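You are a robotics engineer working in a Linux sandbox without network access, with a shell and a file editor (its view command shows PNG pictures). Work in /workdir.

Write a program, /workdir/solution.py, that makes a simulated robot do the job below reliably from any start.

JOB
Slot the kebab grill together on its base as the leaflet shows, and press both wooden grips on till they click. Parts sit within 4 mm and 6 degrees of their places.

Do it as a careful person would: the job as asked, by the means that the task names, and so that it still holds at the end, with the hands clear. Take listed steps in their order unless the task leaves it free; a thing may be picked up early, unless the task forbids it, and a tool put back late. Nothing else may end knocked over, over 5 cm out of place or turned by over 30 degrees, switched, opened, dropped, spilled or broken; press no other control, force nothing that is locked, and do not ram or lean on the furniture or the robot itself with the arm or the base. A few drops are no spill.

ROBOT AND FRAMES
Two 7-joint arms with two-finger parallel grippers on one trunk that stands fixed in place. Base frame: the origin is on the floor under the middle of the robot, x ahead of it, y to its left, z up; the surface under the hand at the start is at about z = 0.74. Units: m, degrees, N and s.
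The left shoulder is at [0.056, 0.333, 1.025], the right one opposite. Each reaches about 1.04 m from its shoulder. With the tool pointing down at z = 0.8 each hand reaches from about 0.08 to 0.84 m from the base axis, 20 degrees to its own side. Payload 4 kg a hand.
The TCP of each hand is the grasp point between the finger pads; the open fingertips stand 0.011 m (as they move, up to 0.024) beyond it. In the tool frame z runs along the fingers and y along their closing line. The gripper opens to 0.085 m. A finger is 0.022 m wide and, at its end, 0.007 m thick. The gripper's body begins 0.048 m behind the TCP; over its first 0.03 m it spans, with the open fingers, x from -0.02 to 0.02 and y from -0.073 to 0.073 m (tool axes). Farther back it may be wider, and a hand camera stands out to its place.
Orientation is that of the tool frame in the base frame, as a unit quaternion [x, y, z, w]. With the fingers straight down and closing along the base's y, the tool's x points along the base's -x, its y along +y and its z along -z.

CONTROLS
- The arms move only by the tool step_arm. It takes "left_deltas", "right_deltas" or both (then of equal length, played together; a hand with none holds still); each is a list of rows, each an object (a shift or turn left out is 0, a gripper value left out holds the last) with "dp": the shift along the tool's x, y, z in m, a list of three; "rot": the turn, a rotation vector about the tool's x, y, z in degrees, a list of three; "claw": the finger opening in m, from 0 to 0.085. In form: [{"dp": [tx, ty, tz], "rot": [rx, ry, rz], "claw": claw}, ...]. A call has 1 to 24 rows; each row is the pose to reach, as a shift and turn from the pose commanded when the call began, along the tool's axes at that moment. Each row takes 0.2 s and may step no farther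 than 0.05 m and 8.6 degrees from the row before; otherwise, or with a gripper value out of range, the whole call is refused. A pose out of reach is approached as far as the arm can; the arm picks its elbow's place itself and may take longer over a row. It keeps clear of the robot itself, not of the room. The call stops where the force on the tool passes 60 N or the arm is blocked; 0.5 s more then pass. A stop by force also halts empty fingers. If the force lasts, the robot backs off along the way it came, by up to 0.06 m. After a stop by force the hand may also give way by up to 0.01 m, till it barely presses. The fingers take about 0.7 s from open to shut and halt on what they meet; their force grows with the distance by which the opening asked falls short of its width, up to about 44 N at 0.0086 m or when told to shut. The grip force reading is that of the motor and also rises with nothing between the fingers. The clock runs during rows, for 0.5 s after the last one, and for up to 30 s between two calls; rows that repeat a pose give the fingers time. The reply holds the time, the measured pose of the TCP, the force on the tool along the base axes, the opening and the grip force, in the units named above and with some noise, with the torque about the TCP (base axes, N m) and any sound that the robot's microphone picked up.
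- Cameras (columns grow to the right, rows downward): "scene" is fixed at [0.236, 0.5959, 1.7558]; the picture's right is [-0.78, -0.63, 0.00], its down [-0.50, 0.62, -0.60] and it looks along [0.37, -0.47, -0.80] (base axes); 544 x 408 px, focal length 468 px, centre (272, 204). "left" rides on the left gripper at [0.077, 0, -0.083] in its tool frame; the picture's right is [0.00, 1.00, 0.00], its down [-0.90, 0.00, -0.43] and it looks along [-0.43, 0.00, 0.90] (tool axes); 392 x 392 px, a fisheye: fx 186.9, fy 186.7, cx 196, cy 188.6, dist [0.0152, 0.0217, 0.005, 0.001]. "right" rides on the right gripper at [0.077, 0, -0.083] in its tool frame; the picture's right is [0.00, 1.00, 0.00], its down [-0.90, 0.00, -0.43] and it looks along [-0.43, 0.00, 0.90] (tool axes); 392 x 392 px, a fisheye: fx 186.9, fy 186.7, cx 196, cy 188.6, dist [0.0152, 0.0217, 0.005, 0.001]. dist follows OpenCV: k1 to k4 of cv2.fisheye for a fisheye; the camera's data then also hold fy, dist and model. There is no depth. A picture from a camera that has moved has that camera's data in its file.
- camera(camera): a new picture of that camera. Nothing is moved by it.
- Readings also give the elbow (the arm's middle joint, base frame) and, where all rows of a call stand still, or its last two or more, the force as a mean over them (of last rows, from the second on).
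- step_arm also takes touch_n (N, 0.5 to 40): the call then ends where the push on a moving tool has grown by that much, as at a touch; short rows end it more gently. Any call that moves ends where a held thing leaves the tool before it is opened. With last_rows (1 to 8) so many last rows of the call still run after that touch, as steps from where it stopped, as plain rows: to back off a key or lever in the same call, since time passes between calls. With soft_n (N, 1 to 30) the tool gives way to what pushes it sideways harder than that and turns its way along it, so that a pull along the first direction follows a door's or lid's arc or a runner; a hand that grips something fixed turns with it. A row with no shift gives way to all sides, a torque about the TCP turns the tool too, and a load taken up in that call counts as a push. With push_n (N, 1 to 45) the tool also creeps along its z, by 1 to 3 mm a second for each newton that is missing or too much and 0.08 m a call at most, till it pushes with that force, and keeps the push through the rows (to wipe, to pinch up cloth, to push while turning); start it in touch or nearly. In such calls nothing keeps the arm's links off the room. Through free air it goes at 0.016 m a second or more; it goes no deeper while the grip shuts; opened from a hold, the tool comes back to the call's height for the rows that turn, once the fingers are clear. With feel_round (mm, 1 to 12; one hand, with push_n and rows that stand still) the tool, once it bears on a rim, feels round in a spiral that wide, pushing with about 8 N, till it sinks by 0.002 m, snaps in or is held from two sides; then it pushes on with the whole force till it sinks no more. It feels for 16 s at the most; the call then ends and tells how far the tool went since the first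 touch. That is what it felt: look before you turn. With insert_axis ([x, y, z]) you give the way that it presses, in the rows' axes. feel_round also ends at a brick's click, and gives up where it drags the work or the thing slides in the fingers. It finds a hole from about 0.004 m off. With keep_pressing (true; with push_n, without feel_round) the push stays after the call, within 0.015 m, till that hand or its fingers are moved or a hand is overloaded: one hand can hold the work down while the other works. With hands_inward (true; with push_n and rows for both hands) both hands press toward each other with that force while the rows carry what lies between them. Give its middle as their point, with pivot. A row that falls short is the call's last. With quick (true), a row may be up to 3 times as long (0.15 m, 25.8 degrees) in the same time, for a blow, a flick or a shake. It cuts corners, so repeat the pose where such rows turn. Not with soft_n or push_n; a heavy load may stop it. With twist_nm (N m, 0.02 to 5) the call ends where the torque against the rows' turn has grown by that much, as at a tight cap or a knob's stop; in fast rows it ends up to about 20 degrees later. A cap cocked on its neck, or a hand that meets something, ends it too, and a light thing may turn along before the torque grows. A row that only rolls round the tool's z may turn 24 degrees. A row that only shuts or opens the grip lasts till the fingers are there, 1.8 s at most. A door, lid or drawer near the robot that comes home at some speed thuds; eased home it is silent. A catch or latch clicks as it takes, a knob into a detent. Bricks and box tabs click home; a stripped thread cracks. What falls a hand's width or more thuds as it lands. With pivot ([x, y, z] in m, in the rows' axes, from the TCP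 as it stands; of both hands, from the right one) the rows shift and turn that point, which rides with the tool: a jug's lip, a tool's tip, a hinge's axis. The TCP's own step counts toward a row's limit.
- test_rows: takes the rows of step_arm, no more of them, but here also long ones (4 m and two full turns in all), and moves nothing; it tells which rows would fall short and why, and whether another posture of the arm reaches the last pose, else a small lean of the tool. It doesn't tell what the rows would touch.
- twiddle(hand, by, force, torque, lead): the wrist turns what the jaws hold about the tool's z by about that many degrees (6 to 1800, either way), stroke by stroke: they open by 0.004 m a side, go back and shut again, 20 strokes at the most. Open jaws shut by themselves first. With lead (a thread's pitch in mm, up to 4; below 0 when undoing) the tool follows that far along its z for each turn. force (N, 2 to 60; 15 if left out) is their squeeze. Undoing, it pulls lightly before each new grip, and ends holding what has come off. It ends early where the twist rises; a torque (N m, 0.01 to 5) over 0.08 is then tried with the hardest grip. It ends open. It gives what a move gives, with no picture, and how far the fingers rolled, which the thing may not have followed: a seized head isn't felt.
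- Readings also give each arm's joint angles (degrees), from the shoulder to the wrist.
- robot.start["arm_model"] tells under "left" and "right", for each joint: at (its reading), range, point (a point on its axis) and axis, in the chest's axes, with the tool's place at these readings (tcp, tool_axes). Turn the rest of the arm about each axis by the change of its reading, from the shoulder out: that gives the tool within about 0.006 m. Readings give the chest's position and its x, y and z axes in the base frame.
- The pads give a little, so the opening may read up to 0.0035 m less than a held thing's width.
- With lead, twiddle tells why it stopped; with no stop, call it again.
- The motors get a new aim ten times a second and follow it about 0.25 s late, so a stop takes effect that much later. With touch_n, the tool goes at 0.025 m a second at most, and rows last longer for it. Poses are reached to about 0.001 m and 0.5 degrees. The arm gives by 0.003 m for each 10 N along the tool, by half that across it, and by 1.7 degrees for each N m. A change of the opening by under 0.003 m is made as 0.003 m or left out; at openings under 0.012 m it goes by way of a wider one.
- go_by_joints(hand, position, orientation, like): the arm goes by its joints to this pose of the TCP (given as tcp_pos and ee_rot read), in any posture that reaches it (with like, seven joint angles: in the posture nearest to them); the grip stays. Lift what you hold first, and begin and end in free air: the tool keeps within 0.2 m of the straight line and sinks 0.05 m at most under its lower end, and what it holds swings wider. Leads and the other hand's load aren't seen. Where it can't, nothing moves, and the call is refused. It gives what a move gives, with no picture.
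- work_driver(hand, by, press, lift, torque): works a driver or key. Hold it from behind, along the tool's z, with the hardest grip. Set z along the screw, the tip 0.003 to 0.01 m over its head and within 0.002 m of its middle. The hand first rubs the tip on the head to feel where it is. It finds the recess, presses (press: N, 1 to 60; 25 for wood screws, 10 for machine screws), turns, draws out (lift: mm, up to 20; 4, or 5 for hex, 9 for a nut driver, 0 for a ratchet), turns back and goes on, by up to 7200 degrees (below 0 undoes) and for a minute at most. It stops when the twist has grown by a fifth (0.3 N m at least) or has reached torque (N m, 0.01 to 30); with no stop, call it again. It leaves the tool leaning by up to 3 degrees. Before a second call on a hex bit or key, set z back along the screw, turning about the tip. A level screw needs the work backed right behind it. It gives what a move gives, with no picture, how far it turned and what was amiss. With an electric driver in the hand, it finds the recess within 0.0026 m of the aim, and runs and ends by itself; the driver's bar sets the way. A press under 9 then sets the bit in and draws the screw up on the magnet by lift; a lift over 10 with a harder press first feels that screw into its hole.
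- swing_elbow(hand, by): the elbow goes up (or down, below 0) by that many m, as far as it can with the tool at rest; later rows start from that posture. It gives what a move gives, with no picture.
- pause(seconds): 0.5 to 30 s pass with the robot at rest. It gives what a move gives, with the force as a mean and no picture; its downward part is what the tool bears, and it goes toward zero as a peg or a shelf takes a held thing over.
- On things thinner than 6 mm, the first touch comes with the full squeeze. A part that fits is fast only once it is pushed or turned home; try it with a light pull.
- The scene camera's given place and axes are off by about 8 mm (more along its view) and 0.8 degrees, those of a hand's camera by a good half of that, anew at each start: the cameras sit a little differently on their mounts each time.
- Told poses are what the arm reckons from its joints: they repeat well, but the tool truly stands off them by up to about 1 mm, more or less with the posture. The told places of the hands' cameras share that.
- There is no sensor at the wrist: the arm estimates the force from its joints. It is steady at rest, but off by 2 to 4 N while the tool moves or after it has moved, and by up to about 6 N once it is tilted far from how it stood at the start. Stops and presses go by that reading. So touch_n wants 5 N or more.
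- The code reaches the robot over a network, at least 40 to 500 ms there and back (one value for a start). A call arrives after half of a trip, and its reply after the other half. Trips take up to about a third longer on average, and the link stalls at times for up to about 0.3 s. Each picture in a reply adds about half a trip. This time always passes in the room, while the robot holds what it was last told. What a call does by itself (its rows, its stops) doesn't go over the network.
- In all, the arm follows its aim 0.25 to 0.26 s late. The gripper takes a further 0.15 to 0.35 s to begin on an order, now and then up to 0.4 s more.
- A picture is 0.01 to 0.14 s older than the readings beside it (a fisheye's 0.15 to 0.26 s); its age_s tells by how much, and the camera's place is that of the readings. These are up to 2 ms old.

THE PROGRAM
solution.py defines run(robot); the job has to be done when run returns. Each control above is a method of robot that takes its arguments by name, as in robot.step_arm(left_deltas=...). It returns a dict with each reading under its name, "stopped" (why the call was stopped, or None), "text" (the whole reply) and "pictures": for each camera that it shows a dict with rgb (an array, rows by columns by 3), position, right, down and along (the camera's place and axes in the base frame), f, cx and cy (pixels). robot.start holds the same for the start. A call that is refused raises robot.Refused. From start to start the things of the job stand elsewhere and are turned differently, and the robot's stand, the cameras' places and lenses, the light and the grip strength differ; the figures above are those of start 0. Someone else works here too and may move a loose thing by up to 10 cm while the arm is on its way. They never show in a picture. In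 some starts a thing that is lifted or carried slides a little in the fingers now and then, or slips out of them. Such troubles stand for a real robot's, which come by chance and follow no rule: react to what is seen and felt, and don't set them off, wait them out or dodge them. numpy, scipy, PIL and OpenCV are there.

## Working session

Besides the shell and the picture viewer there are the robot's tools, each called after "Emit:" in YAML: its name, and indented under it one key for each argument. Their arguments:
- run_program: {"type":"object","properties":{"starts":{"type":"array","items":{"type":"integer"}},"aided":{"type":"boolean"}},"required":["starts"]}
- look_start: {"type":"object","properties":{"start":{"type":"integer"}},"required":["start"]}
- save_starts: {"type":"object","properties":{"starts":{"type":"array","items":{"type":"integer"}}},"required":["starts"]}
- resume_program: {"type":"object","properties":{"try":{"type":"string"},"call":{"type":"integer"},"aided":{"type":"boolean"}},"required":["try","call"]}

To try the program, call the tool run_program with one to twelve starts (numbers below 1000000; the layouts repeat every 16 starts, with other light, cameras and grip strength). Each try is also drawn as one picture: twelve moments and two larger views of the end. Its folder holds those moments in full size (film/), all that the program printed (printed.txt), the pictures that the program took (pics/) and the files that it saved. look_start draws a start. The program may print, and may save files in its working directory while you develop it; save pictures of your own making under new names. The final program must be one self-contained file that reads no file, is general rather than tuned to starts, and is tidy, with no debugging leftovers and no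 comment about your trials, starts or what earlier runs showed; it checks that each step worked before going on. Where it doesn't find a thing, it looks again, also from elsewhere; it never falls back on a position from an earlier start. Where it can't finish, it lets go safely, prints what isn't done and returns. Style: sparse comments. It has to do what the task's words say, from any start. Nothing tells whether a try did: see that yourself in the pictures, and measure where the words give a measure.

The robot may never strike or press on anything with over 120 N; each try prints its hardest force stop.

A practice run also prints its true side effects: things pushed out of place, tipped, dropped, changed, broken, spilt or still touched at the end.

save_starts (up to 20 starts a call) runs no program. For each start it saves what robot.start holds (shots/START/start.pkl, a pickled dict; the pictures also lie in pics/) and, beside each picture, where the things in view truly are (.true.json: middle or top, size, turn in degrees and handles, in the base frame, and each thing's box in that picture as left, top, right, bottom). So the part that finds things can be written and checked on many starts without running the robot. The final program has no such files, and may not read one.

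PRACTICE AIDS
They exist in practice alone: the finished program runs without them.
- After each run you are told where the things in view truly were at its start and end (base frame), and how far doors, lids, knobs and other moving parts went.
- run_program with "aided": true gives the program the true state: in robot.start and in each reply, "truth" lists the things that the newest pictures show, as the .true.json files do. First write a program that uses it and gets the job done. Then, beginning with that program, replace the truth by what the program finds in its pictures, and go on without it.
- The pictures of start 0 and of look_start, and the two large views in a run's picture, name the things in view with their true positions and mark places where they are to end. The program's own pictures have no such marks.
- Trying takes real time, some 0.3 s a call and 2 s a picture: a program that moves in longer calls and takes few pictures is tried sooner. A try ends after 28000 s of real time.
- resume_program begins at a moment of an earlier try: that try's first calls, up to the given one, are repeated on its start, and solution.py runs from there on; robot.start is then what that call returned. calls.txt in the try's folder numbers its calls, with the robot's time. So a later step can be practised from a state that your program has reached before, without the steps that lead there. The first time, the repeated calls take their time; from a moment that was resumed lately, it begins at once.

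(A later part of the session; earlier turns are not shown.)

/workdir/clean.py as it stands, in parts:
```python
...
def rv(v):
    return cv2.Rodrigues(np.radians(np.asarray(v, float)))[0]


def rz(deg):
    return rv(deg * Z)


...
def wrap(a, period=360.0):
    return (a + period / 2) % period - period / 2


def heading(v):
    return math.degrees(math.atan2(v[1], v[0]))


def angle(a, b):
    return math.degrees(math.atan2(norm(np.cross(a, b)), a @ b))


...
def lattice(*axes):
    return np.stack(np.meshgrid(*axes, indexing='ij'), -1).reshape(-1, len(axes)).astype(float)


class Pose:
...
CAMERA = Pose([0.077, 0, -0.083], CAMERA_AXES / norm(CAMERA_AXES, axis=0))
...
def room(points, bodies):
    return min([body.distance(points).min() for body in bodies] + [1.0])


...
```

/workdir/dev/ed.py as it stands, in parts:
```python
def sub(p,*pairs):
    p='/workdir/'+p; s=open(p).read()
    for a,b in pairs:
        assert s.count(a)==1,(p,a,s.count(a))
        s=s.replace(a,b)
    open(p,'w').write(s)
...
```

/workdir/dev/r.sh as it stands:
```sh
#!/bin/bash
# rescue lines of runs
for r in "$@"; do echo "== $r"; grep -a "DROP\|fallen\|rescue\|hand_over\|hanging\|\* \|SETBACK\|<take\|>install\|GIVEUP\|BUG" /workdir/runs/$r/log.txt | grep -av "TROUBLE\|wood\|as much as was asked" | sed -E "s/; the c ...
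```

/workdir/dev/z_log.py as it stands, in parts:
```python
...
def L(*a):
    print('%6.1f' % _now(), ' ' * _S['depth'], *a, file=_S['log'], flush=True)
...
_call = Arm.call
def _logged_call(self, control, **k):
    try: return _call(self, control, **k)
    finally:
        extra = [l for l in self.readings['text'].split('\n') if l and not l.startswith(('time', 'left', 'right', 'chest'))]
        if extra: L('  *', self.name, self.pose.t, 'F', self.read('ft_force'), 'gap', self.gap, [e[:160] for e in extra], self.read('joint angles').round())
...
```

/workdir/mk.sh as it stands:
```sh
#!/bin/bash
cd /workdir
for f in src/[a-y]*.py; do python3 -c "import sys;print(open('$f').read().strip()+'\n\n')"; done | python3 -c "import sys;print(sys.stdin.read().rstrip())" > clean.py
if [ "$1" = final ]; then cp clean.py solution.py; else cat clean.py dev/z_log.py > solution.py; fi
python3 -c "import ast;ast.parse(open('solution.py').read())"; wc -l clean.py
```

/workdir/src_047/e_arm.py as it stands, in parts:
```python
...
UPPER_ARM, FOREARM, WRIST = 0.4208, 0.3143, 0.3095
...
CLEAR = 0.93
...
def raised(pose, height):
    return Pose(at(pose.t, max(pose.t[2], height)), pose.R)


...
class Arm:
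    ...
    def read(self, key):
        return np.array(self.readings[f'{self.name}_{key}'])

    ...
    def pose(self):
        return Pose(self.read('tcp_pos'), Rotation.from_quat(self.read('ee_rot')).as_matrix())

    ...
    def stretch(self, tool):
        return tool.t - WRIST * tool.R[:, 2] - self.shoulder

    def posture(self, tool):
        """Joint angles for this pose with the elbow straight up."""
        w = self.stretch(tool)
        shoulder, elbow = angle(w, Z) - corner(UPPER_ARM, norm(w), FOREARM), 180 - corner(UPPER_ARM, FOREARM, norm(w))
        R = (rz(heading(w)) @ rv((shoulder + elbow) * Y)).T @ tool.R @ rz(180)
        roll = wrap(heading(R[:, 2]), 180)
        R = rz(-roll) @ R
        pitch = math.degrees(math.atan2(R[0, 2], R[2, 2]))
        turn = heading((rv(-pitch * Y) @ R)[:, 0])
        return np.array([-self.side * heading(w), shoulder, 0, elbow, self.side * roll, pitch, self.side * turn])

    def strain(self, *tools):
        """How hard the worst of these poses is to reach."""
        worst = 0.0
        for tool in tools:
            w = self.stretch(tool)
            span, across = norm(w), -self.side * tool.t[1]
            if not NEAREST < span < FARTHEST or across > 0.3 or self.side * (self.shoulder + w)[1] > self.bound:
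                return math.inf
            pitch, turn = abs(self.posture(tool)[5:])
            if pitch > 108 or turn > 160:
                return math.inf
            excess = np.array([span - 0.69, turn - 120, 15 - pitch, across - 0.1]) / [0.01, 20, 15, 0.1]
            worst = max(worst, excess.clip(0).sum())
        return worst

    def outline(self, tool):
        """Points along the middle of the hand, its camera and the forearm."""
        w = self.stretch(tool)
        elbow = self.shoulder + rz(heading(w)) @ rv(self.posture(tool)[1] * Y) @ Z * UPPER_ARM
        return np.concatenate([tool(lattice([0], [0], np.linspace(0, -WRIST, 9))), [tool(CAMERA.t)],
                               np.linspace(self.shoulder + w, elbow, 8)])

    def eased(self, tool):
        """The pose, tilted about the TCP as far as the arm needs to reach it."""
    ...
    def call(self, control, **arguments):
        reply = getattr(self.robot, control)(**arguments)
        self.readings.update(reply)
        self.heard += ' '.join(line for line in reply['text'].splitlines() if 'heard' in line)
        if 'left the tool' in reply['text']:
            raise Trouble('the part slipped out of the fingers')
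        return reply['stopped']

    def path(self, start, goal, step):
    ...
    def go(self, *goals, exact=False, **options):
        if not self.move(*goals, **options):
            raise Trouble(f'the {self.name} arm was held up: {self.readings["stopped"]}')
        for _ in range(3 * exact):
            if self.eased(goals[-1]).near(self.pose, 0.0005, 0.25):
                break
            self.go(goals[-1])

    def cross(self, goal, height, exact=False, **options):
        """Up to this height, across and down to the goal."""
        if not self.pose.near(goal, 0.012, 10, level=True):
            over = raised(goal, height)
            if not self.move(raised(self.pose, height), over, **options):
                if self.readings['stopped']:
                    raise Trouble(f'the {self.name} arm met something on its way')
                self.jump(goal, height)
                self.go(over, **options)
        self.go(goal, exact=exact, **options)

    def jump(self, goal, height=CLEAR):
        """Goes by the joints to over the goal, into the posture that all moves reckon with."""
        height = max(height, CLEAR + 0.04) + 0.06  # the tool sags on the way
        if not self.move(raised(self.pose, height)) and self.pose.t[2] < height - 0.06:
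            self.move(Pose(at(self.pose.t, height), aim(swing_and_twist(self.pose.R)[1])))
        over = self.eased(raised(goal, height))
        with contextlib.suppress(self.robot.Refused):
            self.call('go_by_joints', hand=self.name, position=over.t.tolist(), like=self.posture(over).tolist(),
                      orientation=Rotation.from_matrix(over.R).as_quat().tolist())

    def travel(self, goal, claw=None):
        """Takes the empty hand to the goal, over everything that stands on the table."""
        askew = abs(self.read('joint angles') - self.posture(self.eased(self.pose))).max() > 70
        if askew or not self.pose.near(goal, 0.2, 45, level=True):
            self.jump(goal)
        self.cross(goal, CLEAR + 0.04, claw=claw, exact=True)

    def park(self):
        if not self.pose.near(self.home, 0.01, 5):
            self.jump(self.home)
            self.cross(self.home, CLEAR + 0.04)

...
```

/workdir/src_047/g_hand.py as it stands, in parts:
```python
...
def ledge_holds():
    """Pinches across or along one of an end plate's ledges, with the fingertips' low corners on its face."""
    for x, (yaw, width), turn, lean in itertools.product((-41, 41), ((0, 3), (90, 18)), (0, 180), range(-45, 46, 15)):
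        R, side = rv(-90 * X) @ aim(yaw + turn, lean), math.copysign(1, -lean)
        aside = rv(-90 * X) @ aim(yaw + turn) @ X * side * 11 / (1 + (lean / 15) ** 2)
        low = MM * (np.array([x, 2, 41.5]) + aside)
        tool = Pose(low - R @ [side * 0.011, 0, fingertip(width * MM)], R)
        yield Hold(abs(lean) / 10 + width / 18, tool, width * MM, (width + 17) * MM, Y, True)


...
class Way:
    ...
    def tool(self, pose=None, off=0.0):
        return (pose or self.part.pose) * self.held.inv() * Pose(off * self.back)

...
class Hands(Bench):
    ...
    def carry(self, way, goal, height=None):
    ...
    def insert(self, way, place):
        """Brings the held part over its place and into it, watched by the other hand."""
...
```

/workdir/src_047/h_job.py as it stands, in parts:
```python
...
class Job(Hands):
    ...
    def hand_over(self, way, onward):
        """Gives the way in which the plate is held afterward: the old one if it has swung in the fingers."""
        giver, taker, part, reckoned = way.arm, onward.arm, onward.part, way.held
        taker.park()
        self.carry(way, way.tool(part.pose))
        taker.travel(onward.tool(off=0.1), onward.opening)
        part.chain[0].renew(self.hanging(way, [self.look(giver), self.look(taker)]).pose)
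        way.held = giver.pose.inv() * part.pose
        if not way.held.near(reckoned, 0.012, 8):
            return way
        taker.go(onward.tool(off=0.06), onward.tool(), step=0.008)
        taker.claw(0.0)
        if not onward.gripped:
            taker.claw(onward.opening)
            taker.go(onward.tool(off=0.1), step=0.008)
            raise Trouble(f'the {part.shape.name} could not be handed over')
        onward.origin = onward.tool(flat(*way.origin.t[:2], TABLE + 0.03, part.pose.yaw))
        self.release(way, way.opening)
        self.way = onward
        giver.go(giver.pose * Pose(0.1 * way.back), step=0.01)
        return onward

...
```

```bash
cd /workdir && python3 dev/mm.py "[('048_start101',[19,20,21,31,32,33])]" 3 1.3; cat dev/mont.py | head -30; sed -n '/^def edge_map/,/^def /p;/^def edge_match/,/^def /p;/^def refit/,/^def /p;/^def best_of/,/^def /p' src/d_search.py
```

```text
import sys, cv2, numpy as np, pickle
def montage(ims, cols, scale=1.0):
    h = max(i.shape[0] for i in ims); w = max(i.shape[1] for i in ims)
    ims = [cv2.copyMakeBorder(i, 0, h-i.shape[0], 0, w-i.shape[1], cv2.BORDER_CONSTANT) for i in ims]
    while len(ims) % cols: ims.append(np.zeros_like(ims[0]))
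    m = np.vstack([np.hstack(ims[i:i+cols]) for i in range(0, len(ims), cols)])
    return cv2.resize(m, None, fx=scale, fy=scale, interpolation=cv2.INTER_CUBIC) if scale != 1 else m
if __name__ == '__main__':
    S = pickle.load(open(sys.argv[1], 'rb'))
    idx = eval(sys.argv[2]); cols = int(sys.argv[3]); sc = float(sys.argv[4])
    g = float(sys.argv[5]) if len(sys.argv) > 5 else 1
    ims = [(255*(S[i]['rgb'][:, :, ::-1]/255.)**g).astype(np.uint8) for i in idx]
    cv2.imwrite('/workdir/v/m.png', montage(ims, cols, sc))
def edge_map(view, others):
    """Where the picture has edges that no known body accounts for."""
    light = np.log(cv2.GaussianBlur(view.image.mean(2), (0, 0), 1) + 0.1)
    edges = np.clip(norm(np.gradient(light), axis=0) / 0.025 - 0.8, 0, 1)
    for body, solid in ((body, solid) for body in others for solid in body.shape.solids):
        lines = view.project(body.pose(np.linspace(solid.edges[:, 0], solid.edges[:, 1], 9, axis=1)))
        cv2.polylines(edges, lines.round().astype(np.int32), False, 0, 4)
    return view.clear * cv2.blur(cv2.dilate(edges, np.ones((3, 3))), (5, 5)), view.clear


def vote(views, maps, points):
def edge_match(views, shape, R, t, tumbled=False, blur=2.5):
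    """For many poses: how well the outline lies on steps of colour."""
    a, b, n1, n2 = shape.edges.transpose(1, 0, 2)
    length = norm(b - a, axis=1)
    count = (length / (shape.size / 14)).round().astype(int)
    count = np.maximum(count, length > 0.012)
    i = np.repeat(np.arange(len(a)), count)
    part = (np.arange(len(i)) - (np.cumsum(count) - count)[i] + 0.5) / count[i]
    points, along, n1, n2 = a[i] + part[:, None] * (b - a)[i], (b - a)[i], n1[i], n2[i]
    total = seen = whole = 0
    for view in views:
        sight = points - np.einsum('nji,nj->ni', R, view.pose.t - t)[:, None]
        n, m = np.nonzero(((sight * n1).sum(2) < 0) != ((sight * n2).sum(2) < 0))
        out = np.cross(along[m], sight[n, m])
        extent = norm(out, axis=1) / norm(sight[n, m], axis=1) ** 2 / count[i][m]
        out *= (np.sign((out * (n1 + n2)[m]).sum(1)) * norm(sight[n, m], axis=1) / norm(out, axis=1))[:, None]
        inner, outer = (view.project(np.einsum('nij,nj->ni', R[n], points[m] + out * k / view.lens[0]) + t[n])
                        for k in (-0.7 * blur, blur))
        clear = look_up(view.clear, outer) * look_up(view.clear, inner) * extent
        inner, outer = look_up(view.image, inner), look_up(view.image, outer)
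        contrast = norm(outer - shape.colour, axis=1)
        step = np.where(tumbled & (contrast < 0.5), norm(outer - inner, axis=1),
                        ((outer - inner) * (outer - shape.colour)).sum(1) / (contrast + 0.05))
        total = total + np.bincount(n, np.clip(step / (0.1 + 0.5 * contrast), 0, 1) * clear, len(t))
        seen, whole = seen + np.bincount(n, clear, len(t)), whole + np.bincount(n, extent, len(t))
    return total / (np.maximum(seen, (2 if tumbled else 0.6) * whole / len(views)) + 1e-9)


def resting(shape, tip=0, spin=0, floor=0):
def best_of(bodies):
    return max(bodies, key=lambda body: body.rating)


def refit(views, bodies, others=(), **options):
def refit(views, bodies, others=(), **options):
    """A fit that leaves the views' own links as they were."""
    links = {link: link.x for view in views for link in view.chain}
    fit(views, bodies, others, **options)
    for link, x in links.items():
        link.set(x)
```

View /workdir/v/m.png

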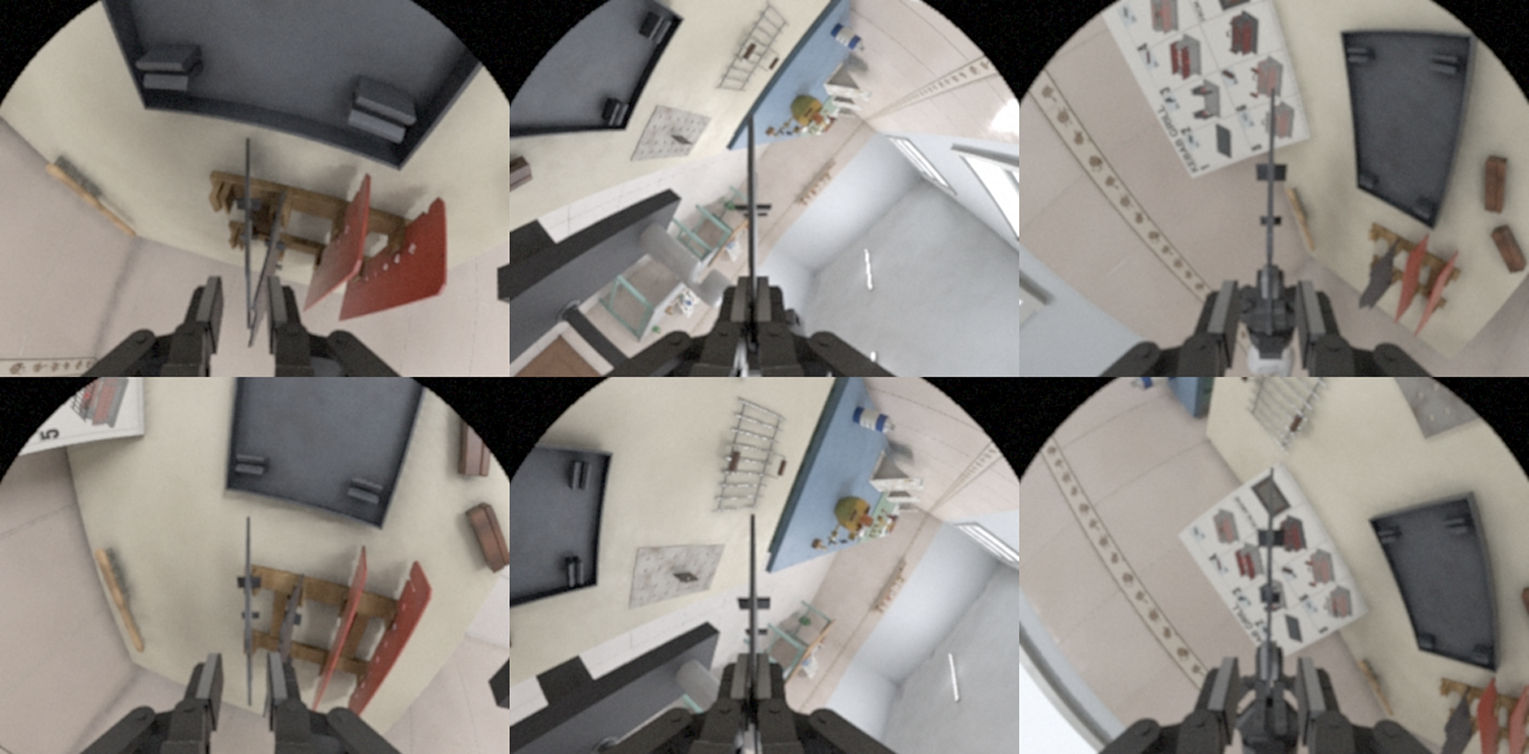

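```bash
cd /workdir && python3 - <<'E'
import sys; sys.path.insert(0,'dev')
from ed import *
sub('src/e_arm.py',
("""        roll = wrap(heading(R[:, 2]), 180)
""","""        roll = heading(R[:, 2])
        if abs(roll) > 90 + angle(R[:, 2], Z) / 2:
            roll = wrap(roll, 180)
"""),
("""            pitch, turn = abs(self.posture(tool)[5:])
""","""            roll, pitch, turn = abs(self.posture(tool)[4:])
"""),
("""            excess = np.array([span - 0.69, turn - 120, 15 - pitch, across - 0.1]) / [0.01, 20, 15, 0.1]
""","""            excess = np.array([span - 0.69, roll - 100, 15 - pitch, turn - 120, across - 0.1]) / [0.01, 10, 15, 20, 0.1]
"""),
("""    def outline(self, tool):
        \"\"\"Points along the middle of the hand, its camera and the forearm.\"\"\"
        w = self.stretch(tool)
        elbow = self.shoulder + rz(heading(w)) @ rv(self.posture(tool)[1] * Y) @ Z * UPPER_ARM
        return np.concatenate([tool(lattice([0], [0], np.linspace(0, -WRIST, 9))), [tool(CAMERA.t)],
                               np.linspace(self.shoulder + w, elbow, 8)])
""","""    def elbow(self, tool):
        return self.shoulder + rz(heading(self.stretch(tool))) @ rv(self.posture(tool)[1] * Y) @ Z * UPPER_ARM

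    def outline(self, tool):
        \"\"\"Points along the middle of the hand, its camera and the forearm.\"\"\"
        return np.concatenate([tool(lattice([0], [0], np.linspace(0, -WRIST, 9))), [tool(CAMERA.t)],
                               np.linspace(tool(-WRIST * Z), self.elbow(tool), 8)])
"""),
("""                self.go(over, **options)
        self.go(goal, exact=exact, **options)
""","""                self.go(over, **options)
            self.raise_elbow()
        self.go(goal, exact=exact, **options)

    def raise_elbow(self):
        \"\"\"An elbow that has wandered down sticks out to the side, where it may meet the room.\"\"\"
        sag = self.elbow(self.pose)[2] - self.read('elbow')[2]
        if sag > 0.06:
            with contextlib.suppress(self.robot.Refused):
                self.call('swing_elbow', hand=self.name, by=float(sag))

    def leap(self, goal, splits=2):
        \"\"\"Goes by the joints into the posture that all moves reckon with; in halves, if the tool would swing wide.\"\"\"
        like = self.posture(goal)
        try:
            self.call('go_by_joints', hand=self.name, position=goal.t.tolist(), like=like.tolist(),
                      orientation=Rotation.from_matrix(goal.R).as_quat().tolist())
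        except self.robot.Refused:
            if splits:
                q = (self.posture(self.pose) + like) / 2
                R = rz(-self.side * q[0]) @ rv((q[1] + q[3]) * Y) @ rz(self.side * q[4]) @ rv(q[5] * Y)
                self.leap(self.eased(Pose((self.pose.t + goal.t) / 2, R @ rz(self.side * q[6] + 180))), splits - 1)
                self.leap(goal, splits - 1)
"""),
("""        \"\"\"Goes by the joints to over the goal, into the posture that all moves reckon with.\"\"\"
""","""        \"\"\"Rises and leaps to over the goal.\"\"\"
"""),
("""        over = self.eased(raised(goal, height))
        with contextlib.suppress(self.robot.Refused):
            self.call('go_by_joints', hand=self.name, position=over.t.tolist(), like=self.posture(over).tolist(),
                      orientation=Rotation.from_matrix(over.R).as_quat().tolist())
""","""        self.leap(self.eased(raised(goal, height)))
"""))
sub('src/h_job.py',
("""        giver, taker, part, reckoned = way.arm, onward.arm, onward.part, way.held
        taker.park()
        self.carry(way, way.tool(part.pose))
        taker.travel(onward.tool(off=0.1), onward.opening)
""","""        def awkward(tool):
            clear = norm(giver.outline(giver.pose)[:, None] - taker.outline(tool), axis=2).min()
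            return min(taker.strain(tool), 9) - 50 * min(tool.t[2], CLEAR + 0.1) - 100 * min(clear, 0.14)

        giver, taker, part, reckoned = way.arm, onward.arm, onward.part, way.held
        taker.park()
        self.carry(way, way.tool(part.pose))
        asides = (0,) if way.felt else (-0.1, 0.1)  # one camera has to see the plate's face
        taker.travel(min((onward.tool(off=0.1) * Pose(y * Y) for y in asides), key=awkward), onward.opening)
"""),
("""        taker.go(onward.tool(off=0.06), onward.tool(), step=0.008)
""","""        taker.go(onward.tool(off=0.1), onward.tool(), step=0.008)
"""),
("""        giver.go(giver.pose * Pose(0.1 * way.back), step=0.01)
""","""        giver.raise_elbow()
        giver.go(giver.pose * Pose(0.1 * way.back), step=0.01)
"""))
sub('src/g_hand.py',("abs(lean) / 10 + width / 18, tool","abs(lean) / 10 + (width - 3) / 4, tool"))
sub('dev/z_log.py',("""    try: return _call(self, control, **k)
    finally:
""","""    if control == 'swing_elbow': L('  * SWING', self.name, k, self.read('elbow'), self.read('joint angles').round())
    try: return _call(self, control, **k)
    except self.robot.Refused as e:
        L('  * REFUSED', control, self.name, str(e)[:80], self.pose.t, self.read('joint angles').round(), k.get('position') and np.round(k['position'], 3), k.get('like') and np.round(k['like'])); raise
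    finally:
        if control == 'swing_elbow': L('  * SWUNG', self.read('elbow'), self.read('joint angles').round())
"""))
E
./mk.sh; cat dev/t48.py | head -40; (OMP_NUM_THREADS=1 python3 dev/t9.py "range(0,16)" > /tmp/t9.txt 2>&1 &); OMP_NUM_THREADS=1 timeout 500 python3 dev/t48.py 0 | cut -c1-220; cat /tmp/t9.txt | cut -c1-200
```

```text
1846 clean.py
# rescue plans for all toppled END cases
import sys; sys.path.insert(0,'/workdir/dev')
from t46 import *
import os
for run,k in (eval(sys.argv[2]) if len(sys.argv)>2 else CASES[:-1]+[('044_start2',35),('044_start2',93)])[int(sys.argv[1])::2]:
    j,V,want,S=case(run,k); P=[]
    for n,t in enumerate(want[:1 if run!='034_start2' else 2]):
        f=f'/workdir/dev/true_{run}_{k}{n or ""}.pkl'
        if not os.path.exists(f):
            rests=[r for r in tumbles(END,12,range(0,100,10)) if abs(r.tilt-t['tilt'])<13]
            p=search(V,END,rests,around(t['centre'],0.012),j.besides(),True); pickle.dump((p.pose.t,p.pose.R,p.rating),open(f,'wb'))
        tt,RR,rating=pickle.load(open(f,'rb')); P.append(Body(END,Link(Pose(tt,RR)),tumbled=True))
    j.loose+=P
    for p in P:
        o=j.rescuing(p); s='%s %d %s tilt %.0f slope %.0f direct %.0f |'%(run,k,centre(p),p.pose.tilt,90-abs(90-angle(p.pose.R[:,1],Z)),j.placing(j.ways(p))[0])
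        if o:
            w0=o[1]; w=w0.lifted(); c,on=j.passing(w); g=w0.held.inv()
            s+=' total %.0f %s w%.0f c%.1f at %s dir %s lean %.0f swing %.0f place %.1f pass %.1f'%(o[0],w.arm.name,w.width*1e3,w.cost,(g.t*1e3).round(),g.R[:,2].round(1),lean(w0.tool()),norm(rotvec(w.held.R.T@w0.held.R)),j.placing([w])[0],c)
        else: s+=' NO PLAN'
        print(s,flush=True)
028_start0 27 [0.631 0.154 0.802] tilt 57 slope 34 direct 14 | total 11 left w3 c2.4 at [-41.  27.  41.] dir [ 0. -1.  0.] lean 34 swing 0 place inf pass 9.0
028_start12 13 [ 0.481 -0.004  0.774] tilt 91 slope 12 direct inf | total 9 left w3 c2.4 at [ 41. -27.  41.] dir [ 0.  1. -0.] lean 12 swing 0 place inf pass 6.7
028_start3 15 [ 0.624 -0.051  0.768] tilt 88 slope 4 direct inf | total 9 left w3 c2.4 at [ 41. -27.  42.] dir [ 0.  1. -0.] lean 4 swing 0 place inf pass 6.7
028_start7 18 [ 0.559 -0.136  0.77 ] tilt 88 slope 4 direct inf | total 9 left w3 c2.4 at [ 41. -27.  42.] dir [ 0.  1. -0.] lean 4 swing 0 place inf pass 6.7
029_start0 33 [0.829 0.384 0.747] tilt 95 slope 5 direct inf | total 15 left w18 c7.4 at [41. 29. 40.] dir [-0.  -1.   0.3] lean 10 swing 0 place inf pass 7.9
034_start0 29 [0.75  0.135 0.769] tilt 109 slope 21 direct inf | total 14 left w3 c4.8 at [-42. -29.  41.] dir [ 0.3  1.  -0. ] lean 30 swing 0 place inf pass 9.4
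034_start10 10 [0.656 0.281 0.801] tilt 47 slope 43 direct inf | total 18 right w3 c8.3 at [-76.  -0. 100.] dir [ 0.9 -0.  -0.4] lean 71 swing 56 place inf pass 9.7
034_start11 18 [0.596 0.038 0.774] tilt 88 slope 8 direct inf | total 10 left w3 c2.4 at [ 41. -27.  41.] dir [ 0.  1. -0.] lean 8 swing 0 place inf pass 8.1
034_start2 16 [0.815 0.368 0.764] tilt 74 slope 16 direct inf | total 17 left w18 c10.6 at [ 41. -27.  52.] dir [ 0.   0.7 -0.7] lean 29 swing 0 place inf pass 6.2
034_start2 42 [0.666 0.41  0.797] tilt 51 slope 39 direct inf | total 17 left w18 c10.5 at [ 41. -27.  52.] dir [ 0.   0.7 -0.7] lean 8 swing 0 place inf pass 6.2
034_start2 42 [0.82  0.44  0.749] tilt 95 slope 5 direct inf | total 14 left w3 c7.2 at [46. 29. 42.] dir [-0.5 -0.9 -0. ] lean 30 swing 0 place inf pass 6.7
034_start3 41 [0.666 0.209 0.803] tilt 57 slope 34 direct inf | total 15 left w18 c9.0 at [-41. -29.  47.] dir [ 0.   0.9 -0.5] lean 9 swing 0 place inf pass 6.4
034_start5 10 [0.69  0.182 0.77 ] tilt 108 slope 22 direct inf | total 12 left w3 c4.9 at [ 46. -29.  41.] dir [-0.5  0.9  0. ] lean 26 swing 0 place inf pass 6.7
034_start7 18 [ 0.471 -0.127  0.765] tilt 91 slope 15 direct inf | total 9 left w3 c2.5 at [-41.  27.  42.] dir [-0. -1. -0.] lean 15 swing 0 place inf pass 6.7
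034_start8 18 [0.686 0.253 0.763] tilt 105 slope 15 direct inf | total 11 left w3 c2.4 at [-41. -27.  41.] dir [ 0.  1. -0.] lean 15 swing 0 place inf pass 8.3
019_start20 18 [0.686 0.175 0.763] tilt 85 slope 11 direct inf | total 10 left w3 c2.4 at [-41.  27.  42.] dir [-0. -1. -0.] lean 11 swing 0 place inf pass 7.2
044_start2 93 [0.773 0.433 0.753] tilt 88 slope 2 direct inf | total 14 left w18 c7.5 at [-41.  29.  43.] dir [ 0.  -1.  -0.3] lean 13 swing 0 place inf pass 6.7
 0 sh26L0>[0.7  0.18]^9 sh26R0>[ 0.6  -0.15]^6 DRAG-base[-0.11 -0.  ]L0 endL40(3.1) endL0(2.3) sidL0(0.0) sidL7(0.3) chaR0(0.0) DRAG-wire[-0.02 -0.  ]R0 wirR0(1.8) sh26R0>[ 0.6  -0.25]^6 rollR25>[ 0.6
 1 endL0(0.0) endL0(0.0) sidL0(0.0) sidL0(0.0) chaR0(0.0) wirR0(0.3) sh26R0>[ 0.35 -0.15]^7 rollL25>[ 0.35 -0.15]^5 wooR0(0.0) sh26R0>[ 0.6  -0.25]^22 rollR25>[ 0.6  -0.25]^5 wooR10(1.0) 16s
 2 sh26R20>[ 0.65 -0.27]^9 sh26R0>[ 0.52 -0.05]^6 endL30(2.1) endL10(2.8) sidR28(3.3) sidL7(0.3) chaR10(0.5) wirR0(1.3) sh26R40>[ 0.6 -0.4]^21 rollR25>[ 0.6 -0.4]^5 wooR0(0.0) sh26R0>[ 0.63 -0.32]^6 r
 3 sh26R0>[ 0.68 -0.25]^9 DRAG-base[-0.07 -0.  ]L0 endL0(0.0) endL20(4.1) sidL0(0.0) sidL35(2.7) chaR10(0.5) wirR0(1.8) sh26R0>[ 0.63 -0.3 ]^7 rollR25>[ 0.63 -0.3 ]^5 wooR0(0.0) sh26L0>[0.5  0.15]^9 s
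 4 endL0(0.0) endL0(0.0) sidL0(0.0) sidL0(0.0) chaR0(0.0) wirR0(0.3) sh26R0>[ 0.6  -0.25]^6 rollR25>[ 0.6  -0.25]^5 wooR0(0.0) sh26R0>[ 0.6  -0.25]^22 rollR25>[ 0.6  -0.25]^5 wooR10(0.5) 14s
 5 endL0(0.0) endL0(0.0) sidL0(0.0) sidL0(0.0) chaR10(0.5) wirR0(0.3) sh26R10>[ 0.6  -0.25]^22 rollR25>[ 0.6  -0.25]^5 wooR0(0.0) sh26R0>[ 0.6  -0.25]^22 rollR25>[ 0.6  -0.25]^5 wooR30(2.4) 13s
 6 sh26L10>[0.48 0.3 ]^6 sh26L10>[ 0.65 -0.1 ]^9 DRAG-base[-0.06 -0.01]L0 endL0(0.0) endL20(2.9) sidL0(0.0) sidL7(0.3) chaR20(1.1) DRAG-wire[-0.04 -0.1 ]R0 wirR0(4.2) sh26R0>[ 0.6  -0.25]^6 rollR25>[ 
 7 endR20(2.4) endL0(0.0) sidR0(1.4) sidL0(0.0) chaR0(0.0) wirR0(0.3) sh26L0>[ 0.38 -0.25]^6 sh26R0>[ 0.6 -0.5]^9 rollR25>[ 0.6 -0.5]^5 wooR0(0.0) sh26R0>[ 0.6 -0.5]^19 rollR25>[ 0.6 -0.5]^5 wooR0(0.0
 8 endL0(0.4) endL0(0.0) sidL0(0.0) sidL0(0.0) chaR10(0.7) wirR0(1.7) sh26R0>[ 0.6  -0.25]^6 rollR25>[ 0.6  -0.25]^5 wooR0(0.4) sh26R10>[ 0.58 -0.1 ]^6 rollR25>[ 0.58 -0.1 ]^5 wooL10(0.5) 9s
 9 DRAG-base[ 0.   -0.02]L0 endL0(0.0) endL0(0.0) sidL0(0.0) sidL0(0.2) chaR10(0.5) wirR0(1.6) sh26R0>[ 0.6  -0.25]^10 rollR25>[ 0.6  -0.25]^5 wooR0(0.0) sh26R0>[ 0.6  -0.25]^22 rollR25>[ 0.6  -0.25]^
10 endL0(0.0) endL0(0.0) sidL0(0.0) sidL0(0.0) chaR0(0.0) wirR0(0.3) sh26L0>[ 0.43 -0.25]^22 sh26R0>[ 0.6  -0.25]^6 rollR25>[ 0.6  -0.25]^5 wooR0(0.0) sh26R30>[ 0.6  -0.25]^24 rollR25>[ 0.6  -0.25]^5 
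11 endL20(1.0) endL0(0.0) sidL0(0.0) sidL28(2.2) chaR20(1.4) wirR0(2.4) sh26R0>[ 0.6  -0.27]^12 rollR25>[ 0.6  -0.27]^5 wooR0(0.0) sh26R0>[ 0.6  -0.27]^19 rollR25>[ 0.6  -0.27]^5 wooR20(1.4) 5s
12 DRAG-base[-0.03 -0.02]L0 endL10(0.5) endL0(0.0) sidL0(0.0) sidL7(0.3) chaR0(0.0) wirR0(0.3) sh26R0>[ 0.6  -0.25]^18 rollR25>[ 0.6  -0.25]^5 wooR0(0.0) sh26R0>[ 0.6  -0.25]^22 rollR25>[ 0.6  -0.25]^
```

```bash
cd /workdir && sed -i 's/| grep -av "TROUBLE/| grep -av "hardest press\\|TROUBLE/' dev/r.sh && python3 dev/drop.py "{'end plate':1}" 1 5
```

```text
1846 clean.py
```

Emit:
run_program:
  starts: [101,102,103,109,111,108]
  aided: true

```text
start 101: the program ran to its end; ended at 670 s after 350 calls; force stops 0; side effects: none; picture: runs/050_start101/film.png
truly, at the start (base frame, m): grill base middle [0.58, 0.068, 0.758], turned 85.0 degrees; grill end plate middle [0.582, 0.39, 0.827], turned 0.0 degrees; grill end plate middle [0.646, 0.39, 0.827], turned 0.0 degrees; grill side plate middle [0.454, 0.39, 0.792], turned -90.0 degrees; grill side plate middle [0.518, 0.39, 0.792], turned -90.0 degrees; charcoal plate middle [0.434, -0.257, 0.761], turned -97.0 degrees; wire grid middle [0.673, -0.372, 0.759], turned 5.0 degrees; wooden grip middle [0.376, 0.199, 0.751], turned -132.0 degrees; wooden grip middle [0.43, 0.107, 0.751], turned -167.0 degrees
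truly, at the end (base frame, m): grill base middle [0.58, 0.068, 0.758], turned 85.0 degrees; grill end plate middle [0.579, 0.39, 0.827], turned 0.0 degrees; grill end plate middle [0.571, -0.046, 0.827], turned -95.0 degrees; grill side plate middle [0.454, 0.39, 0.792], turned -90.0 degrees; grill side plate middle [0.518, 0.39, 0.792], turned -90.0 degrees; charcoal plate middle [0.434, -0.257, 0.761], turned -97.0 degrees; wire grid middle [0.673, -0.372, 0.759], turned 5.0 degrees; wooden grip middle [0.376, 0.199, 0.751], turned -132.0 degrees; wooden grip middle [0.43, 0.107, 0.751], turned -167.0 degrees
Setback: dropped on purpose
Setback: the end plate cannot be brought into a fitting hold

start 102: the program ran to its end; ended at 608 s after 352 calls; force stops 0; side effects: none; picture: runs/050_start102/film.png
truly, at the start (base frame, m): grill base middle [0.68, 0.12, 0.758], turned -90.0 degrees; grill end plate middle [0.682, 0.44, 0.827], turned 0.0 degrees; grill end plate middle [0.746, 0.44, 0.827], turned 0.0 degrees; grill side plate middle [0.554, 0.44, 0.792], turned -90.0 degrees; grill side plate middle [0.618, 0.44, 0.792], turned -90.0 degrees; charcoal plate middle [0.559, -0.173, 0.761], turned -79.0 degrees; wire grid middle [0.797, -0.159, 0.759], turned 91.0 degrees; wooden grip middle [0.487, 0.285, 0.751], turned -138.0 degrees; wooden grip middle [0.52, 0.187, 0.751], turned 143.0 degrees
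truly, at the end (base frame, m): grill base middle [0.625, 0.113, 0.758], turned -91.0 degrees; grill end plate middle [0.682, 0.44, 0.827], turned 0.0 degrees; grill end plate middle [0.623, 0.0, 0.827], turned -91.0 degrees; grill side plate middle [0.554, 0.44, 0.792], turned -90.0 degrees; grill side plate middle [0.618, 0.44, 0.792], turned -90.0 degrees; charcoal plate middle [0.565, -0.247, 0.761], turned -79.0 degrees; wire grid middle [0.797, -0.159, 0.759], turned 91.0 degrees; wooden grip middle [0.475, 0.3, 0.751], turned 90.0 degrees; wooden grip middle [0.65, -0.101, 0.751], turned 180.0 degrees
Setback: dropped on purpose

start 103: the program ran to its end; ended at 494 s after 233 calls; force stops 0; side effects: none; picture: runs/050_start103/film.png
truly, at the start (base frame, m): grill base middle [0.597, -0.118, 0.758], turned 77.0 degrees; grill end plate middle [0.532, 0.24, 0.827], turned 0.0 degrees; grill end plate middle [0.596, 0.24, 0.827], turned 0.0 degrees; grill side plate middle [0.404, 0.24, 0.792], turned -90.0 degrees; grill side plate middle [0.468, 0.24, 0.792], turned -90.0 degrees; charcoal plate middle [0.39, -0.419, 0.761], turned -90.0 degrees; wire grid middle [0.602, -0.475, 0.759], turned -165.0 degrees; wooden grip middle [0.4, -0.097, 0.751], turned -50.0 degrees; wooden grip middle [0.401, -0.215, 0.751], turned -70.0 degrees; leaflet middle [0.87, -0.307, 0.873], turned -86.0 degrees
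truly, at the end (base frame, m): grill base middle [0.597, -0.118, 0.758], turned 77.0 degrees; grill end plate middle [0.532, 0.24, 0.827], turned 0.0 degrees; grill end plate middle [0.571, -0.227, 0.827], turned -103.0 degrees; grill side plate middle [0.404, 0.24, 0.792], turned -90.0 degrees; grill side plate middle [0.468, 0.24, 0.792], turned -90.0 degrees; charcoal plate middle [0.39, -0.419, 0.761], turned -90.0 degrees; wire grid middle [0.602, -0.475, 0.759], turned -165.0 degrees; wooden grip middle [0.4, -0.097, 0.751], turned -50.0 degrees; wooden grip middle [0.401, -0.215, 0.751], turned -70.0 degrees
Setback: dropped on purpose

start 109: the program ran to its end; ended at 573 s after 320 calls; force stops 0; side effects: none; picture: runs/050_start109/film.png
truly, at the start (base frame, m): grill base middle [0.716, 0.04, 0.758], turned -3.0 degrees; grill end plate middle [0.682, 0.34, 0.827], turned 0.0 degrees; grill end plate middle [0.746, 0.34, 0.827], turned 0.0 degrees; grill side plate middle [0.554, 0.34, 0.792], turned -90.0 degrees; grill side plate middle [0.618, 0.34, 0.792], turned -90.0 degrees; charcoal plate middle [0.53, -0.298, 0.761], turned -82.0 degrees; wire grid middle [0.759, -0.303, 0.759], turned 96.0 degrees; wooden grip middle [0.508, 0.178, 0.751], turned -180.0 degrees; wooden grip middle [0.511, -0.101, 0.751], turned 35.0 degrees
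truly, at the end (base frame, m): grill base middle [0.62, 0.043, 0.758], turned -2.0 degrees; grill end plate middle [0.679, 0.342, 0.827], turned 0.0 degrees; grill end plate middle [0.505, 0.047, 0.827], turned 178.0 degrees; grill side plate middle [0.554, 0.34, 0.792], turned -90.0 degrees; grill side plate middle [0.618, 0.34, 0.792], turned -90.0 degrees; charcoal plate middle [0.53, -0.298, 0.761], turned -82.0 degrees; wire grid middle [0.759, -0.303, 0.759], turned 96.0 degrees; wooden grip middle [0.626, -0.126, 0.751], turned 90.0 degrees; wooden grip middle [0.511, -0.101, 0.751], turned 35.0 degrees
Setback: dropped on purpose

start 111: the program ran to its end; ended at 493 s after 288 calls; force stops 0; side effects: none; picture: runs/050_start111/film.png
truly, at the start (base frame, m): grill base middle [0.657, 0.042, 0.758], turned -8.0 degrees; grill end plate middle [0.632, 0.34, 0.827], turned 0.0 degrees; grill end plate middle [0.696, 0.34, 0.827], turned 0.0 degrees; grill side plate middle [0.504, 0.34, 0.792], turned -90.0 degrees; grill side plate middle [0.568, 0.34, 0.792], turned -90.0 degrees; charcoal plate middle [0.487, -0.307, 0.761], turned -96.0 degrees; wire grid middle [0.679, -0.207, 0.759], turned -80.0 degrees; wooden grip middle [0.431, 0.076, 0.751], turned 164.0 degrees; wooden grip middle [0.46, -0.108, 0.751], turned 180.0 degrees
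truly, at the end (base frame, m): grill base middle [0.603, 0.06, 0.758], turned -8.0 degrees; grill end plate middle [0.49, 0.076, 0.827], turned 172.0 degrees; grill end plate middle [0.696, 0.342, 0.827], turned 0.0 degrees; grill side plate middle [0.504, 0.34, 0.792], turned -90.0 degrees; grill side plate middle [0.568, 0.34, 0.792], turned -90.0 degrees; charcoal plate middle [0.487, -0.307, 0.761], turned -96.0 degrees; wire grid middle [0.679, -0.207, 0.759], turned -80.0 degrees; wooden grip middle [0.524, -0.101, 0.751], turned 150.0 degrees; wooden grip middle [0.46, -0.108, 0.751], turned 180.0 degrees
Setback: dropped on purpose

start 108: the program ran to its end; ended at 505 s after 265 calls; force stops 0; side effects: none; picture: runs/050_start108/film.png
truly, at the start (base frame, m): grill base middle [0.597, -0.007, 0.758], turned -163.0 degrees; grill end plate middle [0.582, 0.29, 0.827], turned 0.0 degrees; grill end plate middle [0.646, 0.29, 0.827], turned 0.0 degrees; grill side plate middle [0.454, 0.29, 0.792], turned -90.0 degrees; grill side plate middle [0.518, 0.29, 0.792], turned -90.0 degrees; charcoal plate middle [0.442, -0.353, 0.761], turned 86.0 degrees; wire grid middle [0.641, -0.297, 0.759], turned -78.0 degrees; wooden grip middle [0.39, 0.128, 0.751], turned 177.0 degrees; wooden grip middle [0.373, -0.127, 0.751], turned -142.0 degrees
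truly, at the end (base frame, m): grill base middle [0.567, -0.068, 0.758], turned -162.0 degrees; grill end plate middle [0.585, 0.29, 0.827], turned 0.0 degrees; grill end plate middle [0.459, -0.103, 0.827], turned 18.0 degrees; grill side plate middle [0.454, 0.29, 0.792], turned -90.0 degrees; grill side plate middle [0.518, 0.29, 0.792], turned -90.0 degrees; charcoal plate middle [0.442, -0.353, 0.761], turned 86.0 degrees; wire grid middle [0.641, -0.297, 0.759], turned -78.0 degrees; wooden grip middle [0.39, 0.128, 0.751], turned 177.0 degrees; wooden grip middle [0.373, -0.127, 0.751], turned -142.0 degrees
Setback: dropped on purpose
```

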